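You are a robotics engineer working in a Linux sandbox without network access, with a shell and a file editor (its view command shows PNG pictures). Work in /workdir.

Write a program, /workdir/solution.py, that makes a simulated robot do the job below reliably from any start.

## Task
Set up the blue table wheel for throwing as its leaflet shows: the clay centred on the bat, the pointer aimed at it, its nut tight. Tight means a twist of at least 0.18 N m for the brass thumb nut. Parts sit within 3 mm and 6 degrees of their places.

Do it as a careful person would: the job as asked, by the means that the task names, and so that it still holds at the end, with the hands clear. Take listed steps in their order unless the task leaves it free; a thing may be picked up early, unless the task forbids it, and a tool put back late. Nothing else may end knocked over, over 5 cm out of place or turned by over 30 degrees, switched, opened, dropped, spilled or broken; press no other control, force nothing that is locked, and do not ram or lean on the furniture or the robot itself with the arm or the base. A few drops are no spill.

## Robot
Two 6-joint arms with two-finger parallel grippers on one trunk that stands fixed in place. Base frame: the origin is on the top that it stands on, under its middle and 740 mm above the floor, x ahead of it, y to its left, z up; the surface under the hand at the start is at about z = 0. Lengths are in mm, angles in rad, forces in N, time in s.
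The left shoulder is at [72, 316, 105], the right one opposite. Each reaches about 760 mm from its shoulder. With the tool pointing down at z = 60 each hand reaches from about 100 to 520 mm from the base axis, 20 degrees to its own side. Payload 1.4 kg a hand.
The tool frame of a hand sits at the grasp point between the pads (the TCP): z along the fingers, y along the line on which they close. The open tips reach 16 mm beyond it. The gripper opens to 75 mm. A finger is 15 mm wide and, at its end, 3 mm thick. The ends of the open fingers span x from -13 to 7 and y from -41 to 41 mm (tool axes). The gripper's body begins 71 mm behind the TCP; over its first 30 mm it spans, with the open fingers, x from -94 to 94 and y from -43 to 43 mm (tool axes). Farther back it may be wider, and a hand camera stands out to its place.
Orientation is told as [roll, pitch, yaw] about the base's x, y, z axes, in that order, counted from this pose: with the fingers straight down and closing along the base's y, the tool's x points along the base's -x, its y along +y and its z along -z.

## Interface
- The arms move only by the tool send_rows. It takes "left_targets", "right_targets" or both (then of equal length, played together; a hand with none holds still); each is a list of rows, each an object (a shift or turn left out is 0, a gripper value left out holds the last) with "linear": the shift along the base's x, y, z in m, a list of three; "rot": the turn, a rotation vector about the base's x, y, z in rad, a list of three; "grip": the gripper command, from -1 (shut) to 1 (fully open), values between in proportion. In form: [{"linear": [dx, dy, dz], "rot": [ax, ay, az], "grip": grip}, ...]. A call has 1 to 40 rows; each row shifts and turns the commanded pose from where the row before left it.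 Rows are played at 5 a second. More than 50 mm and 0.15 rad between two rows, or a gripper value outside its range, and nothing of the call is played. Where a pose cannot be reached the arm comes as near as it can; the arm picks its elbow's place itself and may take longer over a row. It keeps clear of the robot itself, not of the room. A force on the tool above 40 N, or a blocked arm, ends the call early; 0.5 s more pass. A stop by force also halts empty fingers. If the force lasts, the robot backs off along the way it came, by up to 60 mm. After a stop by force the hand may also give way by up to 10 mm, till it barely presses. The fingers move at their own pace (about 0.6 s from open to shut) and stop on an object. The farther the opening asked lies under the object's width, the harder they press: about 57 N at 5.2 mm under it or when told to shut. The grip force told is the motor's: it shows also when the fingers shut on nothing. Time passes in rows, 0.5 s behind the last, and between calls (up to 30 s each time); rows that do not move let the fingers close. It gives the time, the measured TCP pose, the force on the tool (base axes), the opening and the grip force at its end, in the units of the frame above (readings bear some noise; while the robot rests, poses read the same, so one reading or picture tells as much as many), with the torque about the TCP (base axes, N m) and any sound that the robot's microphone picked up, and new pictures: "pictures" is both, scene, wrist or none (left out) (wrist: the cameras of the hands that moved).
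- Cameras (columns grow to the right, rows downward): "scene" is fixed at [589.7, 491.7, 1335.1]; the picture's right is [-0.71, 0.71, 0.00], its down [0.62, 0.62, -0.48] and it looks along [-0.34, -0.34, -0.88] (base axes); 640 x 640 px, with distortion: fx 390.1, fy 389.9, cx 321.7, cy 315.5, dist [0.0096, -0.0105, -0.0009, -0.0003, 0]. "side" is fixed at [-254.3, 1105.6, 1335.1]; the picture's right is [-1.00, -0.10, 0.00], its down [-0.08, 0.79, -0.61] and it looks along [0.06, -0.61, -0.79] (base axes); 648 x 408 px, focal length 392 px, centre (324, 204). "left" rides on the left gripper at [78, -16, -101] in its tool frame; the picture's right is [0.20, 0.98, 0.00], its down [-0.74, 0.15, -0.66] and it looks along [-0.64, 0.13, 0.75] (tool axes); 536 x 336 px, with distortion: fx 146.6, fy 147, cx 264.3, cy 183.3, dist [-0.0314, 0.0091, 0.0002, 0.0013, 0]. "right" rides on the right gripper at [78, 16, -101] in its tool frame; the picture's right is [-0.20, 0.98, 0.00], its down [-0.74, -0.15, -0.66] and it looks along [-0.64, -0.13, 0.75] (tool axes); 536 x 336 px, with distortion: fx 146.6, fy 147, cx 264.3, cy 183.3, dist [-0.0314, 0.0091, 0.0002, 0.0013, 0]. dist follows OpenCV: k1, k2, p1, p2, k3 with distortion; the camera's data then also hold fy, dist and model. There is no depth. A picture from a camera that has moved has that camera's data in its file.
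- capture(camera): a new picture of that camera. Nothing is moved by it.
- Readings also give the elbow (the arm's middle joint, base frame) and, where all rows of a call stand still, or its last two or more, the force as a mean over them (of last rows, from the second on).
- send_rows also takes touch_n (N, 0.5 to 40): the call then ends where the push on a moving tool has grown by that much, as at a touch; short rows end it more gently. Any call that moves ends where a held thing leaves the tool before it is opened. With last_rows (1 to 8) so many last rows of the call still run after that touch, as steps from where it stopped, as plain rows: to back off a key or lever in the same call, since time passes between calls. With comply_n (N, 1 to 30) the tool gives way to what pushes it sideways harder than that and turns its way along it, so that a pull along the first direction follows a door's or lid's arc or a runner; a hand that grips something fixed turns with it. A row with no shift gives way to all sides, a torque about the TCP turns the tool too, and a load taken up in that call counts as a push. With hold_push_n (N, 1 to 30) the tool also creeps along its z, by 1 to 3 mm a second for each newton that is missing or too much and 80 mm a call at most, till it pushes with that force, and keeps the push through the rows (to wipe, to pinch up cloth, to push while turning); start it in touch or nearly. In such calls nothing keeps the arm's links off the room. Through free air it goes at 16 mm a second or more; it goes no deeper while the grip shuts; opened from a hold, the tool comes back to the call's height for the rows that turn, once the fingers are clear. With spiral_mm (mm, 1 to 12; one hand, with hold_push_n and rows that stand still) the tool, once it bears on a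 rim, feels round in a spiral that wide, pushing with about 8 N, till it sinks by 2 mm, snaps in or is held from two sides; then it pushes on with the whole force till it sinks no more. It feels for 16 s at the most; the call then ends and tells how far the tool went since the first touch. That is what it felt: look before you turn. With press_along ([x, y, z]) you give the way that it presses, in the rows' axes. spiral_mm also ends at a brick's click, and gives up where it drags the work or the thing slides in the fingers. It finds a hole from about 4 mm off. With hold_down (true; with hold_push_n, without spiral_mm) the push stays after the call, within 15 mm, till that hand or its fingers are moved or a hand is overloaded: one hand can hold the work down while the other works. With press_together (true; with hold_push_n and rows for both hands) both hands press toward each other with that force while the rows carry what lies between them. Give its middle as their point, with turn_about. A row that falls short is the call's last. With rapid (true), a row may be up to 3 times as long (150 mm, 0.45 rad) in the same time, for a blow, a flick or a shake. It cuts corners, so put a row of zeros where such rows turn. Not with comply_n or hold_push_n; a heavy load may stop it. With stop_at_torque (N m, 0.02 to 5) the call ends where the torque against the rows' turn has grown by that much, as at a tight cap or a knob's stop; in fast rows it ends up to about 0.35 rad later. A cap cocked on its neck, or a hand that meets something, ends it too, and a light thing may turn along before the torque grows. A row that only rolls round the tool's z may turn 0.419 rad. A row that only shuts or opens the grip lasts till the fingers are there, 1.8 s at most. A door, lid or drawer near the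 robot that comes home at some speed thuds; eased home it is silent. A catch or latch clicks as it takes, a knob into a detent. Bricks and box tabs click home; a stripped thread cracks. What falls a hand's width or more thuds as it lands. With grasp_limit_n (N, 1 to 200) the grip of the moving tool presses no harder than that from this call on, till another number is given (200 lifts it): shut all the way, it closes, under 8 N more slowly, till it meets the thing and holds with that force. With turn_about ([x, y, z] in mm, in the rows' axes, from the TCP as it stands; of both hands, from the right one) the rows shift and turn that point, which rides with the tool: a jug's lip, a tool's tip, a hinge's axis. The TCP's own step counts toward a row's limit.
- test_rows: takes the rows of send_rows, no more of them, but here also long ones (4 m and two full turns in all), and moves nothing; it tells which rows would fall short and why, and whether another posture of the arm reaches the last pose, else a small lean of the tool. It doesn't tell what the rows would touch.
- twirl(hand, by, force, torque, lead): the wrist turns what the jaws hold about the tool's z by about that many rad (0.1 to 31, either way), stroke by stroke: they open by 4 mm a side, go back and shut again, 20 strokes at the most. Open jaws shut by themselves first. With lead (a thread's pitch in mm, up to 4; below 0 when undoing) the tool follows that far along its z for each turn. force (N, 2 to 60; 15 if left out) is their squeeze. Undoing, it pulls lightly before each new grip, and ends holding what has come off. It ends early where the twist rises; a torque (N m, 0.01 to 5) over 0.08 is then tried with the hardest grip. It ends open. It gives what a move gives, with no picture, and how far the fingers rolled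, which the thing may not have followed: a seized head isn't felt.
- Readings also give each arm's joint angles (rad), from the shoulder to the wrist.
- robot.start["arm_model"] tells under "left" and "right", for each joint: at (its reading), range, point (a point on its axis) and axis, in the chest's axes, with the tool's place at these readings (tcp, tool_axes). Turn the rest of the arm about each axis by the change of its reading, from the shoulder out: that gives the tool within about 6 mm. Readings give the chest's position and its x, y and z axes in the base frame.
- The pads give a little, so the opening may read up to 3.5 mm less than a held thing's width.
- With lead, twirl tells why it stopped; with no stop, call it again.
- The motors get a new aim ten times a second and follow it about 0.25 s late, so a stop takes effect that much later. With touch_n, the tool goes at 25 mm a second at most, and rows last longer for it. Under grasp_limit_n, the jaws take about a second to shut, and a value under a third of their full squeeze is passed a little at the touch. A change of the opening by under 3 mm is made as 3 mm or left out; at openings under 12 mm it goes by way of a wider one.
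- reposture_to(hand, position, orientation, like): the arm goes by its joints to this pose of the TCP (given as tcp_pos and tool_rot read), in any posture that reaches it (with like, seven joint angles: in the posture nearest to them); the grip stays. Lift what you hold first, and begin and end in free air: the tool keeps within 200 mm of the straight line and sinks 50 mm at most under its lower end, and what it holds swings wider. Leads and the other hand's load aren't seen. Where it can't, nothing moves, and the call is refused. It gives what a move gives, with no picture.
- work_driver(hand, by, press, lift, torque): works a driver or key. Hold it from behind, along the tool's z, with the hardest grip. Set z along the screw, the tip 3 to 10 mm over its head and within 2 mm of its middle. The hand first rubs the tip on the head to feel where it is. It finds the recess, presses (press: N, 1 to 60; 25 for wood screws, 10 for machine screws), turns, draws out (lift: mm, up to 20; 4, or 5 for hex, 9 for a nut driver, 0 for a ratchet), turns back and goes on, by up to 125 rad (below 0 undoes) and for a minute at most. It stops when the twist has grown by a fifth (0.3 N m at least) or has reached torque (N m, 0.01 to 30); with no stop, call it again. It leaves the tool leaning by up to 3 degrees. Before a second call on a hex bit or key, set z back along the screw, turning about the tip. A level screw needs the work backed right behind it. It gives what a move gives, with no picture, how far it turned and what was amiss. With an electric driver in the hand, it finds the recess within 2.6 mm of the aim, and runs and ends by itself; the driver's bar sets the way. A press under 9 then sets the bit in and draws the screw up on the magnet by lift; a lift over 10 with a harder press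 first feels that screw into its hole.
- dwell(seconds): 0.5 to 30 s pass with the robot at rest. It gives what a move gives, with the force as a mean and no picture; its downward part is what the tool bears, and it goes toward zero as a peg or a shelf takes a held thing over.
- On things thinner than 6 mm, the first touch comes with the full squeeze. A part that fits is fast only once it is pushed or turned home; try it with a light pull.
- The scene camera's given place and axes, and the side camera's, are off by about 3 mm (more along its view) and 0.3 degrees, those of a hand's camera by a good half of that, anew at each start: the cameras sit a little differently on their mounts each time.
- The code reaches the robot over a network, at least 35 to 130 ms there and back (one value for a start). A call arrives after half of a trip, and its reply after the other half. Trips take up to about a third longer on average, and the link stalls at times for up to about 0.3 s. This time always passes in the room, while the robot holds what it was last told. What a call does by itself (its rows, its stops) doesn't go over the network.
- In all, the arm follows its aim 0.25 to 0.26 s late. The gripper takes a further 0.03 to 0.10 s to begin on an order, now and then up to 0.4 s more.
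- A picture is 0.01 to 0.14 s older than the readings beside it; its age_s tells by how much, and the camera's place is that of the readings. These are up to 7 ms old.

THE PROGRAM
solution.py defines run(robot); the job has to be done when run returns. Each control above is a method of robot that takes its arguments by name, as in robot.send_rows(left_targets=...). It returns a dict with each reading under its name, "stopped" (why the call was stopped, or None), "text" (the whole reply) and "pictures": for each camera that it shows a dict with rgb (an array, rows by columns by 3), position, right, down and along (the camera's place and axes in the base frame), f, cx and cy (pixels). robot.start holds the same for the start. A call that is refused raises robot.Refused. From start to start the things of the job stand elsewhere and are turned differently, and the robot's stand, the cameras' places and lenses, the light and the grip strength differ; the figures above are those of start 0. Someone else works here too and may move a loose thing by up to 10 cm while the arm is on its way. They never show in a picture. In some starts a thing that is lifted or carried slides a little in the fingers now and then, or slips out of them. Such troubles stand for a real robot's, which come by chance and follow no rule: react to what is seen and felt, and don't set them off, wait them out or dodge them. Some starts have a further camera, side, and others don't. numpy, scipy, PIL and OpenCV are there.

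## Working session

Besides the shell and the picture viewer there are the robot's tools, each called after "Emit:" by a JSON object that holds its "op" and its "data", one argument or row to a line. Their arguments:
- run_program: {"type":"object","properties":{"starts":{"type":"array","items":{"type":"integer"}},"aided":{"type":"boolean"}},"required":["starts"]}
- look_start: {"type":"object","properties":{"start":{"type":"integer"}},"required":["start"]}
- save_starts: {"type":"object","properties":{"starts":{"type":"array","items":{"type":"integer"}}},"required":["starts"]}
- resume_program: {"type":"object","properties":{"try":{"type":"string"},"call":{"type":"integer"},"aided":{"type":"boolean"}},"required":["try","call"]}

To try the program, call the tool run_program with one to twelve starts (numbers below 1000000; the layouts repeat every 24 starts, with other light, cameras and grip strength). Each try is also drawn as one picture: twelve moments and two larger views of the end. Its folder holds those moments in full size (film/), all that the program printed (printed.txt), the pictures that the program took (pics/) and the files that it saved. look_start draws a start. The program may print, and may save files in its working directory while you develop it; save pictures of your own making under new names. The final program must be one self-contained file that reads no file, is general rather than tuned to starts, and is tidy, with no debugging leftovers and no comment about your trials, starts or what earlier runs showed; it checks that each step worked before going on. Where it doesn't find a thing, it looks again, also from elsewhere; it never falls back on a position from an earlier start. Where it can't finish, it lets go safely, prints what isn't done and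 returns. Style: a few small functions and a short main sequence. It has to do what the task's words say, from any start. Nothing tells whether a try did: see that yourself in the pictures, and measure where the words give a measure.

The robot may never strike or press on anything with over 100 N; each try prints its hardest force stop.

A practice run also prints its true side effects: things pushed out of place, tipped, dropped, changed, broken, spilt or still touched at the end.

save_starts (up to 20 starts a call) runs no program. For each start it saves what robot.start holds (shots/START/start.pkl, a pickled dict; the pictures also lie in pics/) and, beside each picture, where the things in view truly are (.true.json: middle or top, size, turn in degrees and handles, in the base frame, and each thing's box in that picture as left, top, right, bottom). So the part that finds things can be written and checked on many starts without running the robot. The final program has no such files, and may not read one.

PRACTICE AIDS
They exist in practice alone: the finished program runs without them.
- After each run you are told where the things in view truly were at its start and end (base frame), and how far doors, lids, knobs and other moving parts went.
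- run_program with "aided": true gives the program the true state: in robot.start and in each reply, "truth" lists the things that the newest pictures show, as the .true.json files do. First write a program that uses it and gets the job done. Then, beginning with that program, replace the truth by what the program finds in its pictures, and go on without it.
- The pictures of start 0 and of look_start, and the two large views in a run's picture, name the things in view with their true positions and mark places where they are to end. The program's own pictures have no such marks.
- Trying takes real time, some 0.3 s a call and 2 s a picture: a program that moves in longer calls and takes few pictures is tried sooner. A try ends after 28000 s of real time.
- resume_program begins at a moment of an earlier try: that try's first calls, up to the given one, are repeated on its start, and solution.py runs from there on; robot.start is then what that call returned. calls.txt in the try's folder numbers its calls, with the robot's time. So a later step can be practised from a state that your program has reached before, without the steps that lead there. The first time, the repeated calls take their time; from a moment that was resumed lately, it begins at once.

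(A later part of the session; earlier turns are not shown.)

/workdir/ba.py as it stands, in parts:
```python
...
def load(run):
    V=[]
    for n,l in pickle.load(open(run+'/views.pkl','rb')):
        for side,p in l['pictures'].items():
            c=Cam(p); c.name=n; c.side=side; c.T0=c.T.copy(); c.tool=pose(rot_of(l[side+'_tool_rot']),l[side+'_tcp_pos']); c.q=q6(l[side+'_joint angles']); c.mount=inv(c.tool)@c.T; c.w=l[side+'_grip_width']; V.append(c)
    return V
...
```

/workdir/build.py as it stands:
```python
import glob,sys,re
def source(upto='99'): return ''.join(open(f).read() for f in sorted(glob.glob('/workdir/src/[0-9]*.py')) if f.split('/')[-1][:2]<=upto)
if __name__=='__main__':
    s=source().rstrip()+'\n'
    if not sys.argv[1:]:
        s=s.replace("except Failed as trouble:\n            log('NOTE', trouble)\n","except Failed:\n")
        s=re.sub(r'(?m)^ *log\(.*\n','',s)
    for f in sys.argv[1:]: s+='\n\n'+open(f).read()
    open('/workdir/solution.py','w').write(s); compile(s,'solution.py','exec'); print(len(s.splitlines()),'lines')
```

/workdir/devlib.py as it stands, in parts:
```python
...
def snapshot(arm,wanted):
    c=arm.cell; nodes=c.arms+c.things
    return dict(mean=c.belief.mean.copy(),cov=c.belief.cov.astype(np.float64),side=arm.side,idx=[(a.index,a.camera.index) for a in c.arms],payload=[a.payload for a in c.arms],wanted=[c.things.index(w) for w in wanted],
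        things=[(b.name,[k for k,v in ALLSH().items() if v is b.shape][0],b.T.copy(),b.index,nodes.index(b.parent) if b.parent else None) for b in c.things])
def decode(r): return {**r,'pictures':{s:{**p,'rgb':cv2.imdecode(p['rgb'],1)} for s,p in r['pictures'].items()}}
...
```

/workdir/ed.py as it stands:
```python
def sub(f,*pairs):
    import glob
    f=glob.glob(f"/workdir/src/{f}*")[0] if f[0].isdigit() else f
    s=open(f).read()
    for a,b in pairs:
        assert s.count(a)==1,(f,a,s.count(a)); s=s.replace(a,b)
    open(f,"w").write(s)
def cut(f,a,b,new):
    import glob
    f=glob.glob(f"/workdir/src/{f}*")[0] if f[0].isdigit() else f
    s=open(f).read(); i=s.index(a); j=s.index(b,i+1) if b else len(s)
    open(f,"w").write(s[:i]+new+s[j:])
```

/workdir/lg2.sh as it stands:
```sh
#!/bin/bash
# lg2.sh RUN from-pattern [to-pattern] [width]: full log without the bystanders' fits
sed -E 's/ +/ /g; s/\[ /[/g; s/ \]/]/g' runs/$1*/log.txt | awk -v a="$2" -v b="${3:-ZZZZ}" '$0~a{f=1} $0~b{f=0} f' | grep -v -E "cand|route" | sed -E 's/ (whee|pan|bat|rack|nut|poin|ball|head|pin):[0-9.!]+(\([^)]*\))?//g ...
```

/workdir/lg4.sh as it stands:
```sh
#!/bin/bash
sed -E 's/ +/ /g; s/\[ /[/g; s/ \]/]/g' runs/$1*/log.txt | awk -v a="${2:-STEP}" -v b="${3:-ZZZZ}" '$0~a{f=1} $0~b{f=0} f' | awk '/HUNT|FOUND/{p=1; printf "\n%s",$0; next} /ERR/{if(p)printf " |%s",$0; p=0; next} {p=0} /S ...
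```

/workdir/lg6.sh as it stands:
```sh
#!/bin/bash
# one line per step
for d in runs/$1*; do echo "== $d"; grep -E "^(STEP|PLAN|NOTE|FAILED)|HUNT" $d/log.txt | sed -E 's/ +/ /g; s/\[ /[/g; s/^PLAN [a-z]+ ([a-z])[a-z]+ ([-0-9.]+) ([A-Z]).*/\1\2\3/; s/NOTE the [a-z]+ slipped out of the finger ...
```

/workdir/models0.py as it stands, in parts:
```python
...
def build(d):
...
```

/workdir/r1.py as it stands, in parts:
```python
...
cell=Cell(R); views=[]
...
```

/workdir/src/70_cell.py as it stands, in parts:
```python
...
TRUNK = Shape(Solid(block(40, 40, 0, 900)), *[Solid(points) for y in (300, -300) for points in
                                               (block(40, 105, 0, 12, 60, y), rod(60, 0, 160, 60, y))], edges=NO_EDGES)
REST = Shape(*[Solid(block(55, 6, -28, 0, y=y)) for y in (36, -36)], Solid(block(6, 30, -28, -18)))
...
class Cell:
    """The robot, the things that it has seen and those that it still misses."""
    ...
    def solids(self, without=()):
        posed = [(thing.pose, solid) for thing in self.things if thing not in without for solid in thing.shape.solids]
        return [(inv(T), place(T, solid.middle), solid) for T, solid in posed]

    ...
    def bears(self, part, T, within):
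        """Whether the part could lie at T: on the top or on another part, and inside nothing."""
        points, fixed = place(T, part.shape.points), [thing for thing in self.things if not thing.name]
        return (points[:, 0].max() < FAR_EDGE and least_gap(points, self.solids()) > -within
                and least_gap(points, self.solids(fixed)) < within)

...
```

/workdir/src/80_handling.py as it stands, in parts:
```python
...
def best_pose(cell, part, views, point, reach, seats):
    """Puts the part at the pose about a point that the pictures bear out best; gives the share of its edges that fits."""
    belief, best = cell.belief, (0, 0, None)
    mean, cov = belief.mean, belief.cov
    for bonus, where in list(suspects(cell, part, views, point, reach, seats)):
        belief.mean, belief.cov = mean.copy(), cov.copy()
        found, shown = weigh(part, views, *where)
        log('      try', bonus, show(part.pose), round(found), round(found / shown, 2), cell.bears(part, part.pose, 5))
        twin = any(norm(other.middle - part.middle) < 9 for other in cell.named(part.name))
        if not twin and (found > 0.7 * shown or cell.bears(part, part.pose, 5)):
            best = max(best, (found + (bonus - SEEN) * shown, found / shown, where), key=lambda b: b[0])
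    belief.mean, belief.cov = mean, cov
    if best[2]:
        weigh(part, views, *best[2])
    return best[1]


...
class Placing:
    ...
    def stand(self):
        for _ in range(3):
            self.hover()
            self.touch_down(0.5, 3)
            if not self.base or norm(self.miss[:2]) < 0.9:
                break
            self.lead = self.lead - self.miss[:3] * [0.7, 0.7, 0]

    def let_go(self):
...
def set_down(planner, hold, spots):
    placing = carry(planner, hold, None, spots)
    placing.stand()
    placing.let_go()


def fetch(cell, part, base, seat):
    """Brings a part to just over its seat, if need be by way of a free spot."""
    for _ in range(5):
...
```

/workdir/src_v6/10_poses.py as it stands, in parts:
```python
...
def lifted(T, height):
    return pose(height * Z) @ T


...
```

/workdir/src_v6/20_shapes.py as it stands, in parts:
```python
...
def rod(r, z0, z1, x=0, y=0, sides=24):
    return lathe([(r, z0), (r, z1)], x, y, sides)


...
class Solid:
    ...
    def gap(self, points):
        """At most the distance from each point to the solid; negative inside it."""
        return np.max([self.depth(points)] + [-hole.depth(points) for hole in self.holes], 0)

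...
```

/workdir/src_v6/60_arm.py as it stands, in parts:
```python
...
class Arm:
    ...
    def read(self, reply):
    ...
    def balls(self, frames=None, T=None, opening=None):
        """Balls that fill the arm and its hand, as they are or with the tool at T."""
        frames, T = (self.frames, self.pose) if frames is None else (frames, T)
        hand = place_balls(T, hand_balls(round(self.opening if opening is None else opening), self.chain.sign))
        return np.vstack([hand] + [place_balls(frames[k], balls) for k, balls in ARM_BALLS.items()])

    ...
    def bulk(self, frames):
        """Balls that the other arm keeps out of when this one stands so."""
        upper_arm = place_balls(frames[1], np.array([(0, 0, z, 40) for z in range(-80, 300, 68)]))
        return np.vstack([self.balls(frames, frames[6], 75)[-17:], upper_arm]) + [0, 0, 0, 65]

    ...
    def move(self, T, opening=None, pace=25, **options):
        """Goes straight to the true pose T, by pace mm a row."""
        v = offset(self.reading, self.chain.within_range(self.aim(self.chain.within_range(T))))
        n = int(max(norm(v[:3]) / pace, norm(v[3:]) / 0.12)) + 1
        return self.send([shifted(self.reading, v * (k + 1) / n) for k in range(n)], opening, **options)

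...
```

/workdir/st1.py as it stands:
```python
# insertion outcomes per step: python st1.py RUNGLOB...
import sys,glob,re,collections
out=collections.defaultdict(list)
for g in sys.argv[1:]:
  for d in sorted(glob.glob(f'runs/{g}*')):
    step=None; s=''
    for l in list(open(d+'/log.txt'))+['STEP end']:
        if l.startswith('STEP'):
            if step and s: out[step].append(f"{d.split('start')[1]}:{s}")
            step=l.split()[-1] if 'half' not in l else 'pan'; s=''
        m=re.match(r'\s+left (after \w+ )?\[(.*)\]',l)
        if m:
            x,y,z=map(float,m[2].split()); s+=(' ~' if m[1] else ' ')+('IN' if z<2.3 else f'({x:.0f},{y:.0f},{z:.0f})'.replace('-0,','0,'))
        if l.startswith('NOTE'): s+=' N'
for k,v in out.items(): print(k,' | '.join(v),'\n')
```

View /workdir/v/l.png

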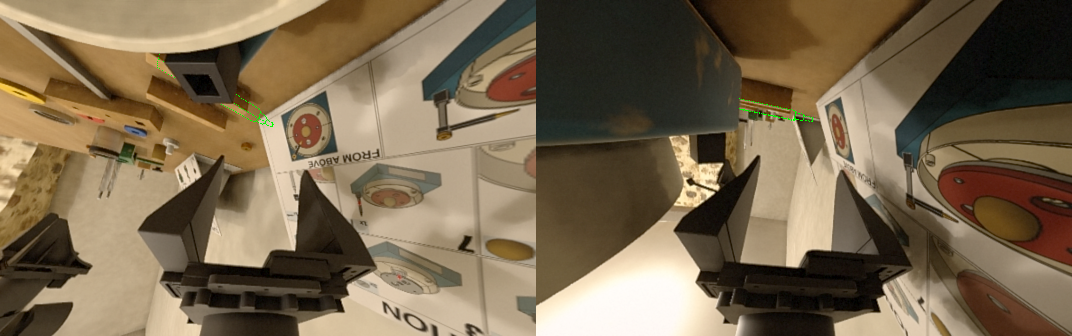

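```bash
cd /workdir && ./lg2.sh 045_start109 "STEP post" ZZZ 150 | grep -E "HUNT|watch|NOTE|try" | head -48; grep -h -o -E "the arm would[^;)]*" runs/045_start114/log.txt | sed -E 's/[0-9.]+/N/g' | sort | uniq -c
```

```text
NOTE DROP post [467. -172. 155.]
NOTE the post slipped out of the fingers
 watch right 4.96 [432.8 -169.7 186.9 0. 155. 0.]
 watch left 4.59 [429.6 -98.9 171.1 71.6 124. -26.1]
 watch right 4.54 [429.6 -240.6 171.1 -71.6 124. 26.1]
 try 0.15 [433.4 -242.2 4.4 -0.1 0. 24.4] 71 0.24 True
 try 0.06 [597.6 -93.5 6.4 -69.5 69.3 69.4] 13 0.43 False
 try 0.0 [563.7 -73.3 31.2 -32.9 111.8 62.8] 86 0.68 False
 try 0.06 [600.3 -94.2 6. -68.8 69.6 68.8] 20 0.66 False
 try 0.0 [592.4 -93.3 10.6 -54.9 90.4 76.7] 33 0.68 False
 try 0.06 [511.8 5.2 5.9 28.8 86.6 -28.8] 35 0.17 False
 try 0.0 [522.2 3.7 66.4 14.4 126.1 -30.9] 141 0.73 False
 try 0.06 [592.2 -101.3 8.1 -70.8 68.2 71.] 105 0.52 False
 try 0.0 [609.9 -83. -4.8 -65.1 54.5 137.7] 202 0.74 False
 try 0.06 [588.7 40. 8.4 68.5 69.7 -68.7] 103 0.55 False
 try 0.0 [548.1 15.5 45.6 95.2 57. -4.] 184 0.75 False
 HUNT post 3 [471. -170. 0.] 50 -> 0.74 [609.9 -83. -4.8 -65.1 54.5 137.7] 14s
 watch left 3.9 [548.7 3.2 127.2 71.6 124. -26.1]
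 watch left 3.53 [571.2 61. 89.2 83.7 83.7 -58.6]
 try 0.06 [601.2 -92. 6.1 -71.9 67.5 71.9] 26 0.46 False
 try 0.0 [591.6 -93.8 9.3 -85.2 40.9 35.6] 76 0.65 False
 try 0.06 [590. 44.9 5.6 69.3 69.3 -69.3] 157 0.55 False
 try 0.0 [596. 42.2 6. 84.1 34.9 -36.8] 79 0.72 False
 try 0.06 [587.5 36.3 5.9 67.5 70.4 -67.5] 132 0.44 False
 try 0.0 [591.8 31.2 10.5 86.4 40.1 -32.6] 101 0.66 False
 try 0.06 [599.4 -92.4 5.5 -70.8 68.3 70.9] 17 0.32 False
 try 0.0 [593.7 -93.7 7.9 -85.9 40.1 35.3] 52 0.73 False
 try 0.06 [479.1 -36.4 6.9 5.2 89.9 -5.1] 76 0.23 True
 try 0.0 [515.7 -6.4 72. 18.3 125.1 -29.4] 165 0.53 False
 HUNT post 5 [571. -36. 0.] 16 -> 0.72 [596. 42.2 6. 84.1 34.9 -36.8] 12s
NOTE neither hand can take the post to its place
 watch right 3.54 [513.2 -26.6 167.8 0. 140. 0.]
 watch right 3.32 [534.8 -130.9 141.1 -64.3 111.3 33.5]
 watch left 3.32 [563.9 89.7 141.1 79.5 103.6 -41.4]
 try 0.06 [606.1 -81.9 6.4 -74.3 65.9 74.4] 9 0.37 False
 try 0.0 [607.1 -63.6 -2.6 -60.7 60.5 136.2] 110 0.53 False
 try 0.06 [596.8 -71.7 7.2 -70.8 68.3 70.9] 44 0.65 False
 try 0.0 [601.7 -58.5 2.1 -59.2 64.3 133.9] 115 0.54 False
 try 0.06 [562.2 75.1 6.5 53.9 77.8 -53.9] 39 0.24 False
 try 0.0 [534.3 49.5 66.2 22.9 124.8 -57.2] 157 0.6 False
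 try 0.06 [592.6 50.8 7.7 68.8 69.6 -69.] 51 0.59 False
 try 0.0 [543. 34.3 58.6 94.2 54.4 -15.1] 151 0.58 False
 HUNT post 3 [595. -27. 0.] 50 -> 0 [545.2 33.9 54.9 93.2 49.6 -16.1] 13s
 watch right 3.55 [498. -194.7 192.8 -64.3 111.3 33.5]
 watch right 3.49 [460.1 -62.7 236.7 -18.3 139. 6.7]
 watch left 2.94 [496.2 72.2 236.7 54.3 131. -19.7]
 try 0.15 [479.4 28.3 66.5 -0. -0.2 45.5] 88 0.27 True
 try 0.15 [433.1 -242.5 4.4 -0.2 -0. 24.6] 23 0.24 True
     30 the arm would meet the robot's body
```

```bash
cd /workdir && cat > p2.py <<'E'
import build,sys,glob; exec(build.source('90')); exec(open('devlib.py').read())
for run in ('045_start114','037_start90','035_start90'):
    f=glob.glob(f'runs/{run}*/rec.pkl')
    if not f: continue
    REC,SNAP=pickle.load(open(f[0],'rb'))
    class R: start=decode(REC[0][2])
    c=Cell(R); last=None
    for k,(ctl,o,r) in enumerate(REC[1:],1):
        a=c.arms['right_targets' in o]; bad="robot's body" in r['text']
        for b in c.arms: b.read(r)
        B=a.balls(a.frames,a.reading); g=[(s.gap(B[:,:3])-B[:,3]) for s in TRUNK.solids[3:5]]
        if bad or min(x.min() for x in g)<14:
            key=(bad,a.reading[:3,3].round(-1).tobytes())
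            if key!=last:
                T=a.reading; y=T[:3,1]; h=np.degrees(np.arctan2(-y[0],y[1]))
                print(run,k,bad,a.side[0],T[:3,3].round(),'h',round(h),'t',round(np.degrees(np.arccos(-T[2,2]))),round(a.opening),[(x.min().round(),B[x.argmin()].round().tolist()) for x in g])
            last=key
E
python p2.py | sed -E 's/np.float64//g; s/\.0//g'
```

```text
045_start114 532 True l [ 136. -216.   67.] h -131 t 57 75 [((37), [101, -199, 50, 2]), ((45), [98, -202, 57, 2])]
045_start114 553 False r [ 132. -195.   91.] h 133 t 6 75 [((60), [160, -170, 74, 2]), ((9), [95, -226, 147, 14])]
045_start114 567 True l [ 129. -214.   76.] h -106 t 58 75 [((48), [90, -212, 62, 2]), ((28), [89, -216, 68, 2])]
045_start114 588 False r [ 134. -195.   91.] h 133 t 7 75 [((60), [161, -169, 74, 2]), ((9), [97, -226, 147, 14])]
045_start114 594 False r [ 154. -217.   76.] h 127 t 11 75 [((50), [124, -243, 64, 2]), ((4), [118, -247, 132, 14])]
045_start114 596 False r [ 156. -217.   76.] h 127 t 12 75 [((50), [126, -243, 64, 2]), ((6), [120, -248, 132, 14])]
045_start114 598 False r [ 156. -214.   53.] h 128 t 12 75 [((27), [126, -241, 41, 2]), ((7), [121, -246, 109, 14])]
045_start114 599 False r [ 156. -216.   53.] h 128 t 12 75 [((27), [126, -242, 40, 2]), ((6), [120, -248, 109, 14])]
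045_start114 601 True r [ 155. -217.   49.] h 128 t 12 75 [((23), [125, -244, 37, 2]), ((5), [119, -249, 105, 14])]
045_start114 611 False r [ 155. -217.   49.] h 128 t 12 75 [((23), [125, -244, 37, 2]), ((5), [119, -249, 105, 14])]
045_start114 612 False r [ 156. -218.   97.] h 128 t 12 75 [((71), [126, -244, 84, 2]), ((5), [120, -250, 152, 14])]
045_start114 625 False r [ 133. -197.   91.] h 133 t 6 75 [((61), [161, -171, 74, 2]), ((7), [97, -228, 146, 14])]
045_start114 630 False r [ 153. -208.   77.] h -51 t 9 75 [((51), [120, -231, 64, 2]), ((9), [128, -254, 135, 14])]
045_start114 634 False r [ 152. -210.   54.] h -51 t 10 75 [((28), [119, -233, 42, 2]), ((6), [126, -255, 113, 14])]
045_start114 636 False r [ 153. -207.   26.] h -51 t 10 75 [((16), [119, -229, 28, 3]), ((9), [127, -252, 85, 14])]
037_start90 308 True l [ 134. -217.   69.] h -133 t 57 75 [((38), [100, -199, 52, 2]), ((44), [154, -254, 67, 2])]
037_start90 329 False r [ 131. -193.   90.] h 133 t 6 75 [((59), [159, -168, 73, 2]), ((10), [94, -224, 145, 14])]
037_start90 331 False r [ 154. -212.  104.] h 1 t 21 75 [((74), [154, -173, 88, 2]), ((12), [137, -261, 179, 15])]
037_start90 332 False r [ 155. -212.   94.] h -1 t 22 75 [((64), [156, -173, 78, 2]), ((10), [136, -261, 168, 15])]
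037_start90 342 True l [ 129. -212.   77.] h -113 t 58 75 [((49), [91, -206, 62, 2]), ((33), [89, -210, 69, 2])]
037_start90 363 False r [ 133. -195.   90.] h 133 t 6 75 [((59), [159, -167, 73, 2]), ((9), [97, -226, 146, 14])]
037_start90 365 True r [ 139. -223.   94.] h 56 t 2 75 [((66), [168, -249, 78, 2]), ((29), [81, -285, 205, 16])]
037_start90 369 False r [ 169. -235.   93.] h -62 t 5 75 [((67), [132, -250, 81, 2]), ((5), [129, -261, 148, 14])]
037_start90 372 False r [ 155. -210.   77.] h -10 t 37 75 [((51), [152, -249, 63, 2]), ((-6), [110, -253, 143, 15])]
037_start90 374 True r [ 155. -210.   77.] h -10 t 37 75 [((51), [152, -249, 63, 2]), ((-6), [110, -253, 143, 15])]
037_start90 378 False r [ 155. -210.   77.] h -10 t 37 75 [((51), [152, -249, 63, 2]), ((-6), [110, -253, 143, 15])]
037_start90 379 True r [ 155. -210.   77.] h -10 t 37 75 [((51), [152, -249, 63, 2]), ((-6), [110, -253, 143, 15])]
037_start90 381 False r [ 155. -210.   77.] h -10 t 37 75 [((51), [152, -249, 63, 2]), ((-6), [110, -253, 143, 15])]
037_start90 382 True r [ 155. -210.   77.] h -10 t 37 75 [((51), [152, -249, 63, 2]), ((-6), [110, -253, 143, 15])]
037_start90 383 False r [ 155. -210.   77.] h -10 t 37 75 [((51), [152, -249, 63, 2]), ((-6), [110, -253, 143, 15])]
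037_start90 385 False r [ 156. -210.  126.] h -10 t 37 75 [((97), [168, -172, 110, 2]), ((3), [122, -255, 172, 14])]
037_start90 397 False r [ 134. -195.   90.] h 133 t 6 75 [((60), [159, -167, 73, 2]), ((9), [98, -226, 146, 14])]
037_start90 399 False r [ 156. -212.  100.] h 1 t 21 75 [((70), [156, -174, 83, 2]), ((13), [139, -262, 174, 15])]
037_start90 402 False r [ 154. -208.   75.] h -50 t 9 75 [((48), [121, -231, 62, 2]), ((9), [128, -254, 133, 14])]
037_start90 406 False r [ 151. -209.   53.] h -51 t 9 75 [((27), [118, -232, 41, 2]), ((7), [127, -254, 112, 14])]
037_start90 408 False r [ 152. -208.   28.] h -50 t 9 75 [((16), [118, -230, 29, 3]), ((8), [127, -254, 86, 14])]
035_start90 247 False r [ 154. -206.   98.] h 116 t 26 75 [((72), [117, -223, 86, 2]), ((8), [123, -247, 173, 15])]
```

```bash
cd /workdir && python - <<'E'
from ed import *
sub('60',("np.array([(0, 0, z, 40) for z in range(-80, 300, 68)])","np.array([(0, 0, z, 40 if z > 0 else 62) for z in range(-80, 300, 68)])"))
sub('70',("rod(60, 0, 160, 60, y)","rod(63, 0, 185, 60, y)"))
sub('80',("if not twin and (found > 0.7 * shown or cell.bears(part, part.pose, 5)):","""unmistakable = part.shape.radius > 70 and found > 0.72 * shown
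        if not twin and (unmistakable or cell.bears(part, part.pose, 5)):"""))
E
python t7.py 18 9 8 | sed -E 's/ \|/|/g; s/0\.([0-9])[0-9]/.\1/g; s/1\.00/1/g'; ./lg2.sh 045_start107 "STEP first pin" "STEP second pin" 170 | grep -v -E "try|watch" | grep -B14 -A12 "not where it was put" | cut -c1-170
```

```text
18 wy130|pan l.8|pan l.7|head r.6 via[ 280,-105] l1|pin r.6|pin r.8|bat r.8|ball r.6 via[ 280,-105] l.9|post r.8|poin l.1 via[362,377] l.8|nut r.7|l t50 95|aim l.5
9 wy230|pan l.9|pan l.6|head l.6|pin l.8|pin l.7|bat l.5|ball l.8|post r.8|poin l.4 via[358,489] l.8|nut r.5 via[280, -5] l.9|l t40 95|aim l.5
8 wy130|pan l.8|pan l.7|head l1|pin r.6|pin r.8|bat r.8|ball r.7|post r.8|poin l.4 via[328,459] l.8|nut r.7|l t50 95|aim l.5
 ERR pin [-0.3 -0.1 -0.3 89.8 91.]
255 t701.5 r n2 {'touch_n': 15} at [277.3 -8.8 20.9] want [0.1 0.1 -6.3] lag [0.3 -0. -0.5] F [-0.6 -0.4 1.1] M [-0.01, -0.01, 0.0] w 10.9 58.0 
 look256 r [0.1 0.1 -0. 0. -0. 0.] PIN*:0.51
 ERR pin [0.2 -1. -0. 89.8 91.]
257 t703.5 r n3 {'touch_n': 3} at [275.9 -8.1 20.6] want [-0.4 0.1 -4.] lag [-1. 0.6 3.8] F [-0.8 0.2 0.4] M [0.01, -0.02, -0.03] w 10.9 58.4 @ 3 (right hand): TOUCH
 look258 r [0.2 -0.2 -0.2 -0.1 0. -0.1] PIN*:0.54
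 ERR pin [-1. 0.1 -0.6 89.3 90.]
 left [-0.85 0.07 2.94]
 SEAT [-0.85 0.07 2.94 -0.08 0.56 -0.41]
259 t705.5 r n1 at [274.1 -4.5 23.9] want [0. 0. 0.] lag [-1.8 4.2 3.7] F [0.9 1. 3.8] M [0.01, -0.01, 0.03] w 25.6 0.1 
260 t706.8 r n4 at [275.6 -6.8 51.9] want [0.3 -0.2 32.1] lag [1.4 -2.3 -4.4] F [0.5 0.8 -0.4] M [0.07, 0.03, 0.0] w 25.9 0.0 
 look261 r [-0.2 0.1 -0.4 0.1 0.1 0.] PIN:0.06
 ERR pin [58.8 -105. 0.4 89.8 90.]
 FREE [0. 0. 0. 0. -0. 0.]
NOTE the pin is not where it was put
262 t713.5 r n23 at [243.2 -0.9 184.4] want [-32.6 3.2 122.8] lag [0.7 -1.1 0.2] F [-0.2 -0.6 -0.4] M [0.02, 0.02, 0.0] w 74.9 0.1 
 look263 r [-1.8 -0.7 0. -0.3 0. 0.3] rest:0.43 post:0.68
264 t722.0 r n33 at [280.5 -38.5 184.2] want [37. -33.2 0.6] lag [0.7 -1.4 0.7] F [-0.7 -0.2 -1.1] M [-0.03, -0.03, 0.02] w 74.9 0.1 
 look265 r [-0.4 -0.5 0. -0.2 -0.1 0.1] rest:0.36
266 t731.9 r n40 at [327.3 -423.9 242.2] want [56.7 -381.1 55.4] lag [-1.8 1.6 -0.1] F [0.9 -0.1 1.3] M [0.03, 0.03, 0.01] w 74.9 0.1 
267 t740.4 l n40 at [292.4 39.8 184.9] want [-47.3 -390.7 -56.2] lag [0.7 0.3 1.] F [-1.2 2.4 -1.5] M [-0.01, 0.01, 0.0] w 74.9 0.0 
268 t742.2 l n6 at [290.4 37.9 184.] want [-2.2 -2.4 -0.4] lag [0.1 0.5 -0.5] F [-0.9 0.5 -1.1] M [-0.02, 0.0, 0.03] w 74.9 0.1 
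 look269 l [-0. -0.1 0.1 -0.1 0.1 0.] rest:0.49 post:0.88
 HUNT pin 3 [280. 1. 0.] 50 -> 0.52 [219.4 104. 5.9 109.2 31.2 -109.2] 11s
 ERR pin [-1.1 -1.3 0.5 89.8 90.]
270 t755.5 l n12 at [221.8 94.4 80.7] want [-69.9 54.1 -102.] lag [-1. -0.3 -0.2] F [1.4 -1.7 0.3] M [0.0, 0.0, 0.0] w 74.9 0.1 
 look271 l [-0.4 -0.2 -0.4 0. 0.1 -0.] rest:0.64
```

```bash
cd /workdir && (./lg4.sh 045_start107 "STEP head" "STEP first pin"; ./lg4.sh 045_start109 "STEP first pan" "STEP second pan";  ./lg4.sh 045_start114 "STEP first pin" "STEP second pin") | grep -E "FOUND|where" | cut -c1-120; python st1.py 045 | tail -32 | cut -c1-170
```

```text
 FOUND head [310.9 1.7 -0. -0.1 0.1 179.8] | ERR head [-1.1 -0.9 0. 0.2 0.]
NOTE the head is not where it was
 FOUND head [241.8 -10.1 0.2 -0. -0. 179.9] | ERR head [-1. -0.8 0.6 0.2 0.]
 FOUND pan [399.3 280.9 -0.1 -0.1 -0. 8.8] | ERR pan [-0.2 1. -0.3 0.2 0.]
NOTE the pan is not where it was
 FOUND pan [362.9 308.6 -0. -0. -0. 8.5] | ERR pan [-0.2 0.5 0. 0.2 0.]
 FOUND pin [338.4 -172.1 6.2 106.9 34.3 -107.] | ERR pin [-0.3 -1.5 0.5 89.9 90.]
NOTE the pin is not where it was
 FOUND pin [338.3 -172.6 6. 105.7 35.9 -105.6] | ERR pin [-0.4 -1.9 0.4 89.9 90.]
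pan 107: N N IN | 107: N N IN | 109: N N N IN | 109: N N IN | 114: N N IN | 114: N N IN 

head 107: N N N IN | 109: N N IN | 114: N N IN IN 

pin 107: N N (-1,0,3) N IN | 107: N N (1,0,2) IN | 109: N N IN | 109: N N IN | 114: N N N IN IN | 114: N N IN IN 

bat 107: N N IN | 109: N N IN IN | 114: N N IN 

clay 107: N N IN | 109: N N IN IN IN | 114: N N N N N IN 

post 107: N N IN | 109: N N N N N N N N N | 114: N N IN (0,-1,3) IN 

pointer 107: N N IN IN | 114: N N IN IN 

nut 107: N N IN | 114: N N IN 
```

```bash
cd /workdir && python - <<'E'
from ed import *
sub('80',("""    placing.stand()
    placing.let_go()


def fetch""","""    placing.stand()
    hold.arm.move(lifted(hold.arm.pose, 1))
    placing.let_go()


def fetch"""))
E
python build.py devhook.py xdrop.py
```

```text
2017 lines
```

Emit:
{"op": "run_program", "data": {
  "starts": [109,112,115,120,135],
  "aided": true
}}

```text
start 109: the program ran to its end; ended at 2252 s after 842 calls; force stops 0; side effects: none; picture: runs/046_start109/film.png
truly, at the start (base frame, mm): splash pan half middle [384.0, 354.0, 20.0], turned 4.0 degrees; splash pan half middle [380.0, 499.0, 20.0], turned 0.0 degrees; aluminium head middle [263.0, -112.0, 10.0], turned -90.0 degrees; small red bat middle [498.0, -102.0, 33.0], turned -90.0 degrees; stiff clay ball middle [250.0, -258.0, 22.0], turned -80.0 degrees; bat pin middle [347.0, -280.0, 29.0], turned -66.0 degrees; bat pin middle [388.0, -262.0, 29.0], turned -66.0 degrees; gauge post middle [433.0, -241.0, 72.0], turned -66.0 degrees; gauge pointer middle [556.0, 266.0, 8.0], turned -99.0 degrees; brass thumb nut middle [636.0, -198.0, 7.0], turned -65.0 degrees; pin rack middle [392.0, -260.0, 15.0], turned -66.0 degrees; blue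 bar die middle [416.0, -370.0, 5.0], turned -90.0 degrees; red strap die middle [338.0, -370.0, 5.0], turned -90.0 degrees; white piston middle [495.0, -370.0, 19.0], turned -90.0 degrees; banded barrel middle [360.0, -460.0, 37.0], turned -90.0 degrees; table wheel middle [380.0, 130.0, 56.0], turned -90.0 degrees
truly, at the end (base frame, mm): splash pan half middle [319.0, 129.0, 86.0], turned 90.0 degrees; splash pan half middle [441.0, 131.0, 86.0], turned -90.0 degrees; aluminium head middle [380.0, 130.0, 104.0], turned -90.0 degrees; small red bat middle [380.0, 129.0, 119.0], turned -90.0 degrees; stiff clay ball middle [380.0, 130.0, 145.0], turned -85.0 degrees; gauge post middle [481.0, 30.0, 134.0], turned -45.0 degrees; gauge pointer middle [448.0, 62.0, 179.0], turned -45.0 degrees; brass thumb nut middle [479.0, 31.0, 204.0], turned -26.0 degrees; banded barrel middle [360.0, -460.0, 37.0], turned -90.0 degrees; red strap die middle [338.0, -370.0, 5.0], turned -90.0 degrees; die ring middle [265.0, -460.0, 7.0], turned -90.0 degrees; yellow coil die middle [260.0, -370.0, 5.0], turned -90.0 degrees; blue bar die middle [416.0, -370.0, 5.0], turned -90.0 degrees; clay slug middle [475.0, -455.0, 24.0], turned -90.0 degrees; pin rack middle [392.0, -259.0, 15.0], turned -66.0 degrees; white piston middle [495.0, -370.0, 19.0], turned -90.0 degrees

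start 112: the program ran to its end; ended at 3464 s after 1036 calls; force stops 0; side effects: none; picture: runs/046_start112/film.png
truly, at the start (base frame, mm): splash pan half middle [293.0, 341.0, 20.0], turned 4.0 degrees; splash pan half middle [379.0, 493.0, 20.0], turned 0.0 degrees; aluminium head middle [317.0, -95.0, 10.0], turned -88.0 degrees; small red bat middle [494.0, -111.0, 33.0], turned -94.0 degrees; stiff clay ball middle [196.0, -193.0, 22.0], turned -92.0 degrees; bat pin middle [355.0, -286.0, 29.0], turned -88.0 degrees; bat pin middle [400.0, -284.0, 29.0], turned -88.0 degrees; gauge post middle [450.0, -283.0, 72.0], turned -88.0 degrees; gauge pointer middle [555.0, 246.0, 8.0], turned -93.0 degrees; brass thumb nut middle [635.0, -212.0, 7.0], turned -91.0 degrees; pin rack middle [405.0, -284.0, 15.0], turned -88.0 degrees; blue bar die middle [416.0, -370.0, 5.0], turned -90.0 degrees; red strap die middle [338.0, -370.0, 5.0], turned -90.0 degrees; white piston middle [495.0, -370.0, 19.0], turned -90.0 degrees; banded barrel middle [360.0, -460.0, 37.0], turned -90.0 degrees; table wheel middle [380.0, 130.0, 56.0], turned -90.0 degrees
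truly, at the end (base frame, mm): splash pan half middle [318.0, 130.0, 86.0], turned 90.0 degrees; splash pan half middle [440.0, 131.0, 86.0], turned -90.0 degrees; aluminium head middle [380.0, 130.0, 104.0], turned -91.0 degrees; small red bat middle [380.0, 131.0, 119.0], turned -90.0 degrees; stiff clay ball middle [380.0, 131.0, 145.0], turned -41.0 degrees; bat pin middle [380.0, 188.0, 113.0], turned 13.0 degrees; bat pin middle [421.0, -247.0, 6.0], turned -29.0 degrees; gauge post middle [481.0, 29.0, 134.0], turned -45.0 degrees; gauge pointer middle [449.0, 62.0, 179.0], turned -45.0 degrees; brass thumb nut middle [480.0, 31.0, 204.0], turned -76.0 degrees; banded barrel middle [360.0, -460.0, 37.0], turned -90.0 degrees; red strap die middle [338.0, -370.0, 5.0], turned -90.0 degrees; die ring middle [265.0, -460.0, 7.0], turned -90.0 degrees; yellow coil die middle [260.0, -370.0, 5.0], turned -90.0 degrees; blue bar die middle [416.0, -370.0, 5.0], turned -90.0 degrees; clay slug middle [475.0, -455.0, 24.0], turned -90.0 degrees
FAILED second pin the pin does not stay in its place

start 115: the program ran to its end; ended at 3447 s after 1069 calls; force stops 0; side effects: pk stock was pushed out of place; picture: runs/046_start115/film.png
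truly, at the start (base frame, mm): splash pan half middle [390.0, 349.0, 20.0], turned 1.0 degrees; splash pan half middle [385.0, 495.0, 20.0], turned 0.0 degrees; aluminium head middle [303.0, -110.0, 10.0], turned -80.0 degrees; small red bat middle [498.0, -102.0, 33.0], turned -90.0 degrees; stiff clay ball middle [174.0, -243.0, 22.0], turned -99.0 degrees; bat pin middle [368.0, -266.0, 29.0], turned -107.0 degrees; bat pin middle [411.0, -279.0, 29.0], turned -107.0 degrees; gauge post middle [459.0, -293.0, 72.0], turned -107.0 degrees; gauge pointer middle [546.0, 410.0, 8.0], turned -86.0 degrees; brass thumb nut middle [635.0, -146.0, 7.0], turned -80.0 degrees; pin rack middle [416.0, -280.0, 15.0], turned -107.0 degrees; blue bar die middle [416.0, -370.0, 5.0], turned -90.0 degrees; red strap die middle [338.0, -370.0, 5.0], turned -90.0 degrees; white piston middle [495.0, -370.0, 19.0], turned -90.0 degrees; table wheel middle [380.0, 130.0, 56.0], turned -90.0 degrees; banded barrel middle [360.0, -460.0, 37.0], turned -90.0 degrees
truly, at the end (base frame, mm): splash pan half middle [318.0, 129.0, 86.0], turned 90.0 degrees; splash pan half middle [441.0, 129.0, 86.0], turned -90.0 degrees; aluminium head middle [380.0, 130.0, 104.0], turned -90.0 degrees; small red bat middle [379.0, 130.0, 119.0], turned -90.0 degrees; stiff clay ball middle [379.0, 130.0, 145.0], turned -4.0 degrees; gauge post middle [481.0, 30.0, 134.0], turned -45.0 degrees; gauge pointer middle [448.0, 62.0, 179.0], turned -45.0 degrees; brass thumb nut middle [469.0, -117.0, 7.0], turned -157.0 degrees; banded barrel middle [360.0, -460.0, 37.0], turned -90.0 degrees; red strap die middle [338.0, -370.0, 5.0], turned -90.0 degrees; die ring middle [265.0, -460.0, 7.0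], turned -90.0 degrees; yellow coil die middle [260.0, -370.0, 5.0], turned -90.0 degrees; blue bar die middle [416.0, -370.0, 5.0], turned -90.0 degrees; clay slug middle [475.0, -455.0, 24.0], turned -90.0 degrees; pin rack middle [416.0, -283.0, 15.0], turned -106.0 degrees; white piston middle [495.0, -370.0, 19.0], turned -90.0 degrees
FAILED nut the nut does not stay in its place

start 120: the program ran to its end; ended at 2480 s after 801 calls; force stops 4, the hardest at 54 N; side effects: none; picture: runs/046_start120/film.png
truly, at the start (base frame, mm): splash pan half middle [353.0, 448.0, 20.0], turned 0.0 degrees; splash pan half middle [371.0, 597.0, 20.0], turned -5.0 degrees; aluminium head middle [253.0, -2.0, 10.0], turned -90.0 degrees; small red bat middle [487.0, 1.0, 33.0], turned -95.0 degrees; stiff clay ball middle [177.0, -139.0, 22.0], turned -86.0 degrees; bat pin middle [353.0, -144.0, 29.0], turned -92.0 degrees; bat pin middle [398.0, -146.0, 29.0], turned -92.0 degrees; gauge post middle [448.0, -148.0, 72.0], turned -92.0 degrees; gauge pointer middle [557.0, 488.0, 8.0], turned -95.0 degrees; brass thumb nut middle [407.0, -208.0, 7.0], turned -108.0 degrees; banded barrel middle [360.0, -360.0, 37.0], turned -90.0 degrees; blue bar die middle [416.0, -270.0, 5.0], turned -90.0 degrees; red strap die middle [338.0, -270.0, 5.0], turned -90.0 degrees; clay slug middle [475.0, -355.0, 24.0], turned -90.0 degrees; white piston middle [495.0, -270.0, 19.0], turned -90.0 degrees; pin rack middle [403.0, -146.0, 15.0], turned -92.0 degrees
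truly, at the end (base frame, mm): splash pan half middle [319.0, 230.0, 86.0], turned 90.0 degrees; splash pan half middle [441.0, 231.0, 86.0], turned -90.0 degrees; aluminium head middle [380.0, 230.0, 104.0], turned -89.0 degrees; small red bat middle [403.0, 206.0, 125.0], turned -104.0 degrees; stiff clay ball middle [177.0, -139.0, 22.0], turned -86.0 degrees; gauge post middle [374.0, 280.0, 169.0], turned 109.0 degrees; gauge pointer middle [557.0, 488.0, 8.0], turned -95.0 degrees; brass thumb nut middle [407.0, -208.0, 7.0], turned -108.0 degrees; banded barrel middle [360.0, -360.0, 37.0], turned -90.0 degrees; die ring middle [265.0, -360.0, 7.0], turned -90.0 degrees; clay slug middle [475.0, -355.0, 24.0], turned -90.0 degrees; red strap die middle [338.0, -270.0, 5.0], turned -90.0 degrees; yellow coil die middle [260.0, -270.0, 5.0], turned -90.0 degrees; blue bar die middle [416.0, -270.0, 5.0], turned -90.0 degrees; table wheel middle [380.0, 230.0, 56.0], turned -90.0 degrees; white piston middle [495.0, -270.0, 19.0], turned -90.0 degrees
FAILED bat the bat does not stay in its place

start 135: the program ran to its end; ended at 3701 s after 1382 calls; force stops 0; side effects: none; picture: runs/046_start135/film.png
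truly, at the start (base frame, mm): splash pan half middle [311.0, 638.0, 20.0], turned 2.0 degrees; splash pan half middle [338.0, 794.0, 20.0], turned -3.0 degrees; aluminium head middle [298.0, 190.0, 10.0], turned -92.0 degrees; small red bat middle [482.0, 199.0, 33.0], turned -99.0 degrees; stiff clay ball middle [269.0, 36.0, 22.0], turned -124.0 degrees; bat pin middle [361.0, 66.0, 29.0], turned -95.0 degrees; bat pin middle [406.0, 62.0, 29.0], turned -95.0 degrees; gauge post middle [456.0, 58.0, 72.0], turned -95.0 degrees; gauge pointer middle [546.0, 676.0, 8.0], turned -94.0 degrees; brass thumb nut middle [425.0, -6.0, 7.0], turned -86.0 degrees; table wheel middle [380.0, 430.0, 56.0], turned -90.0 degrees; banded barrel middle [360.0, -160.0, 37.0], turned -90.0 degrees; bat rest middle [482.0, 199.0, 14.0], turned -99.0 degrees; clay slug middle [475.0, -155.0, 24.0], turned -90.0 degrees; green yoke middle [430.0, -475.0, 6.0], turned 0.0 degrees; die ring middle [265.0, -160.0, 7.0], turned -90.0 degrees
truly, at the end (base frame, mm): splash pan half middle [318.0, 430.0, 86.0], turned 90.0 degrees; splash pan half middle [441.0, 430.0, 86.0], turned -91.0 degrees; aluminium head middle [380.0, 430.0, 104.0], turned 90.0 degrees; small red bat middle [381.0, 429.0, 119.0], turned -90.0 degrees; stiff clay ball middle [380.0, 429.0, 145.0], turned 22.0 degrees; bat pin middle [381.0, 372.0, 113.0], turned -43.0 degrees; gauge post middle [482.0, 328.0, 134.0], turned -45.0 degrees; gauge pointer middle [565.0, 671.0, 8.0], turned -87.0 degrees; brass thumb nut middle [482.0, 328.0, 204.0], turned 115.0 degrees; table wheel middle [380.0, 430.0, 56.0], turned -90.0 degrees; green yoke middle [430.0, -475.0, 6.0], turned 0.0 degrees; screw block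 middle [430.0, -555.0, 18.0], turned -90.0 degrees; catch board middle [300.0, -585.0, 15.0], turned -90.0 degrees; banded barrel middle [360.0, -160.0, 37.0], turned -90.0 degrees; bat rest middle [482.0, 199.0, 14.0], turned -99.0 degrees; die ring middle [265.0, -160.0, 7.0], turned -90.0 degrees
FAILED pointer the pointer does not stay in its place
```

```bash
cd /workdir; ./lg6.sh 046 | sed -E 's/H[35]:0?//g' | cut -c1-600
```

```text
== runs/046_start109
 first pan half l0.84F DROP [417. 373. 133.] .88 .87 l0.84F
second pan half l0.7F DROP [332. 540. 97.] .82 .83 l0.7F
head l1.0F DROP [374. 25. 190.] .95 .95 r0.65T l1.0F
first pin r0.67F DROP [343. -285. 90.] .79 .72 r0.67F
second pin r0.83F DROP [340. -150. 327.] .71 .66 r0.73F !pin is not where it was put .77 .81
bat r0.65T DROP [429. -107. 76.] .78 .77 r0.65T !no clear way for the right arm .85 .85 l0.96F
clay r0.77F DROP [294. -246. 89.] .72 .76 r0.77F
post r0.84F DROP [466. -171. 155.] .66 .62 r0.21T r0.77F !post is not where it was .87 .83 r0.85F
pointer l0.2T DROP [405. 333. 67.] .72 .65 l-0.24T l0.96F !pointer is not where it was .87 .85 l0.83F
nut r0.79F DROP [630. -199. 52.] .82 .77 r0.79F 
== runs/046_start112
 first pan half l0.84F DROP [340. 399. 97.] .86 .84 l0.84F
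second pan half l0.7F DROP [341. 529. 113.] .86 .84 l0.7F
head l0.53F DROP [321. -93. 103.] .93 .94 l0.72F
first pin r0.67F DROP [355. -271. 96.] .74 .71 r0.67F
second pin r0.83F DROP [433. -138. 151.] .5 .41 .54 .59 !neither hand can take the pin to its place .53 .48 .46 .67 !neither hand can take the pin to its place .45 .46 .65 .64 !neither hand can take the pin to its place .62 .51 .76 .5 .52 .57 !neither hand can take the pin to its place .51 .64 !neither hand can take the pin to its place .5 .44 .54 .45 .52 .46 .46 .35 .65 .63 !neither hand can take the pin to its place .57 .43 .71 .49 .53 .47 .2 .65 .67 !neither hand can take the pin to its place .65 .67 FAILED the pin does not stay in its place
bat r0.88F DROP [316. 117. 178.] .88 .87 l0.92F
clay r0.79F DROP [198. -159. 78.] .78 .66 r0.79F !ball is not where it was .77 .76 l0.96F
post r0.88F DROP [449. -273. 117.] .81 .72 r0.88F
pointer l0.21F DROP [551. 235. 49.] .74 .68 l-0.36T l0.57F
nut r0.79F DROP [617. -166. 80.] .79 .74 r0.79F 
== runs/046_start115
 first pan half l0.84F DROP [429. 403. 54.] .82 .84 l0.84F
second pan half l0.7F DROP [323. 541. 82.] .82 .8 l0.7F
head l1.0F DROP [320. -100. 115.] .92 .93 l1.0F
first pin r0.67F DROP [388. -220. 108.] .47 .48 .57 .47 .54 .46 .57  .69 .7 l0.51T l0.86F
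second pin r0.83F DROP [409. -273. 82.] .75 .7 r0.83F
bat r0.83F DROP [434. -73. 142.] .76 .8 r0.83F
clay r0.47T DROP [194. -214. 59.] .76 .76 r0.31F SLIP .78 .69 !off its seat [0.42 -1.87 -0.05 -1.31 0.43 -0.28] -0.1 l0.96F
post r0.84F DROP [453. -291. 105.] .78 .77 r0.84F
pointer l0.4T DROP [552. 366. 68.] .81 .82 l0.57T l-0.25T l0.44T SLIP .76 .68 l0.71T l-0.48T SLIP .8 .78 l-0.38T !left arm was held up on its way (stopped in row 3 (left hand): the arm was blocked (forearm on something outside); the commanded pose is now the measured one) .69 .51 .86 .79 l0.83F
nut r0.79F DROP [546. -39. 251.] .63 .44 .85 .82 !neither hand can take the nut to its place .8 .75 !neither hand can take the nut to its place .73 .76 !neither hand can take the nut to its place .75 .77 !neither hand can take the nut to its place .81 .8 !neither hand can take the nut to its place .76 .79 !neither hand can take the nut to its place .74 .79 !neither hand can take the nut to its place .76 .77 FAILED the nut does not stay in its place 
== runs/046_start120
 first pan half l0.9F !pan is not where it was .87 .87 l0.9F DROP [316. 487. 112.] .87 .88 l0.9F
second pan half l0.64F DROP [299. 627. 88.] .86 .85 l0.64F
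head l0.55F DROP [265. -3. 105.] .97 .97 l0.54F
first pin l0.83F DROP [383. -97. 104.] .55 .5 .62 .46 .53 .63 !neither hand can take the pin to its place .65 .5 .75 .7 l0.51T l0.86F
second pin l0.75F !left arm was held up on its way (stopped in row 12 (left hand): the force on the tool passed its limit at 44 N (the readings are from after the stop); the commanded pose is now the measured one) .88 .87 l0.75F DROP [393. -140. 85.] .79 .78 r0.75F
bat l0.38F DROP [449. 79. 201.] .45 .41 .83 .85 r0.38F SLIP .89 .89 r0.67F SLIP .52 .87 r0.67F SLIP .86 .87 r0.67F SLIP .65 .87 r0.67F SLIP .91 .89 r0.67F SLIP .87 .83 r0.67F SLIP .85 .82 FAILED the bat does not stay in its place 
== runs/046_start135
 first pan half l0.88F DROP [341. 640. 172.] .8 .81 l0.9F
second pan half l0.36F DROP [283. 780. 119.] .77 .78 l0.36F
head l0.9F DROP [301. 193. 68.] .92 .93 l0.95F
first pin l0.92F DROP [378. 93. 102.] .67 .64 l0.92F
second pin l0.83F DROP [411. 85. 94.] .49 .69 !neither hand can take the pin to its place .57 .59 l0.22F !pin does not go into its place .69 .69 l0.29F !pin does not go into its place .73 .66 !neither hand can take the pin to its place .67 .71 l-0.18T l0.82F
bat l0.88F DROP [457. 265. 169.] .82 .8 l0.76F
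clay l0.96F DROP [334. 100. 105.] .71 .7 l0.96F
post l0.84F DROP [464. 86. 133.] .84 .81 l0.84F
pointer l-0.17T DROP [542. 628. 86.] .74 .78 !neither hand can take the pointer to its place .53 .54 .38 .64 !neither hand can take the pointer to its place   .73 .76 !neither hand can take the pointer to its place .55 .44 .32 .73 .75 !neither hand can take the pointer to its place .72 .75 !neither hand can take the pointer to its place .55 .52 .43 .51 .73 .74 !neither hand can take the pointer to its place .53 .6 !neither hand can take the pointer to its place .53 .36  .73 .75 FAILED the pointer does not stay in its place
nut l0.92F DROP [500. 208. 176.] .65 .65 l0.61T l0.96F 
```

```bash
cd /workdir && ./lg4.sh 046_start120 "STEP first pin" "STEP bat" | grep -E "FOUND|PLAN|NOTE" | cut -c1-130;  ./lg2.sh 046_start120 "STEP second pin" "HUNT" 200 | head -12; grep -n route runs/046_start120/log.txt | awk '$3<0.8' | head
```

```text
PLAN pin left 0.83 False [0. 3.6 19.4 110.4 110.4 -29.6]
NOTE DROP pin [383. -97. 104.]
NOTE the pin slipped out of the fingers
 FOUND pin [470.6 -68.8 36.5 -111.6 28.4 109.1] | ERR pin [76.1 81.9 7.2 90.9 0.]
NOTE neither hand can take the pin to its place
 FOUND pin [444.3 -153.6 126.3 -62.8 -168.6 0.] | ERR pin [49.1 -2.4 98.4 179.9 0.]
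PLAN pin left 0.51 True [7.4 0. -7.5 0. -55. 0.]
PLAN pin left 0.86 False [-12. 0. 13.8 0. 115. 0.]
PLAN pin left 0.75 False [-4.7 2.7 18.8 36.4 136. -13.3]
NOTE the left arm was held up on its way (stopped in row 12 (left hand): the force on the tool passe
 FOUND rack [398.7 -152.7 -0. -0.1 -0. -2.2] | ERR rack [-1.5 -0.7 0. 0.1 0.]
PLAN pin left 0.75 False [-5.2 1.4 18.8 18.3 139. -6.7]
NOTE DROP pin [393. -140. 85.]
NOTE the pin slipped out of the fingers
 FOUND pin [357.3 -142.6 35.4 -73.4 66.5 73.5] | ERR pin [-0.6 -0.6 -0.5 90. 90.]
PLAN pin right 0.75 False [-12.4 0. 13.2 0. 105. 0.]
STEP second pin
PLAN pin left 0.75 False [-4.7 2.7 18.8 36.4 136. -13.3]
369 t1107.6 l n32 at [404.9 261.2 173.5] want [22.5 -429.9 -68.6] lag [16.6 409.5 85.] F [-1.2 6.1 2.2] M [-0.41, 0.02, -0.11] w 34.6 3.3 @ 16 (left hand): the force on the tool passed its limit at 54
370 t1111.0 l n29 at [404. 269.4 183.2] want [-17.6 -410.2 -86.1] lag [16.5 418.8 96.4] F [-2.9 5.6 5.7] M [-0.4, -0.02, -0.13] w 34.2 4.7 @ 12 (left hand): the force on the tool passed its limit at 4
371 t1113.8 l n29 at [399.7 274.1 192.8] want [-16.6 -418.9 -96.4] lag [12.4 423.9 106.7] F [-0.5 3.9 5.] M [-0.29, 0.03, -0.02] w 34.6 3.9 @ 12 (left hand): the force on the tool passed its limit at 
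NOTE the left arm was held up on its way (@ 12 (left hand): the force on the tool passed its limit at 44 N (the readings are from after the stop); the commanded pose is now the measured one)
372 t1118.5 l n20 at [336. 410.9 231.5] want [-71.4 146.4 49.6] lag [7. -14.7 -10.9] F [1.4 0.2 2.2] M [-0.02, 0.0, 0.0] w 33.8 0.1 
373 t1119.7 l n3 at [329.7 424.8 242.4] want [-6.9 14.6 10.9] lag [0.6 -0.8 0.1] F [-0.8 -1. -1.8] M [0.01, -0.05, -0.02] w 33.8 0.0 
374 t1124.2 r n20 at [359.9 -152.4 184.8] want [34.2 276.2 -56.] lag [-0.9 0. -0.4] F [-2. -1.6 -2.3] M [0.0, -0.01, 0.0] w 74.9 0.1 
 watch right 4.95 [360.8 -152.5 185.2 0. 155. 0.]
 look375 r [0.4 -0.4 0.2 -0. -0.1 -0.1] BAT:0.84 NUT:0.88([0.7 -0.3 0.]0.1) rest:0.49
 ERR bat [0.4 -0. -0.8 0.1 0.] nut [-0.7 -0.6 0.3 0.1 0.]
564:   route 0.41 329.0
581:   route 0.5 323.0
745:   route 0.48 348.0
762:   route 0.53 256.0
```

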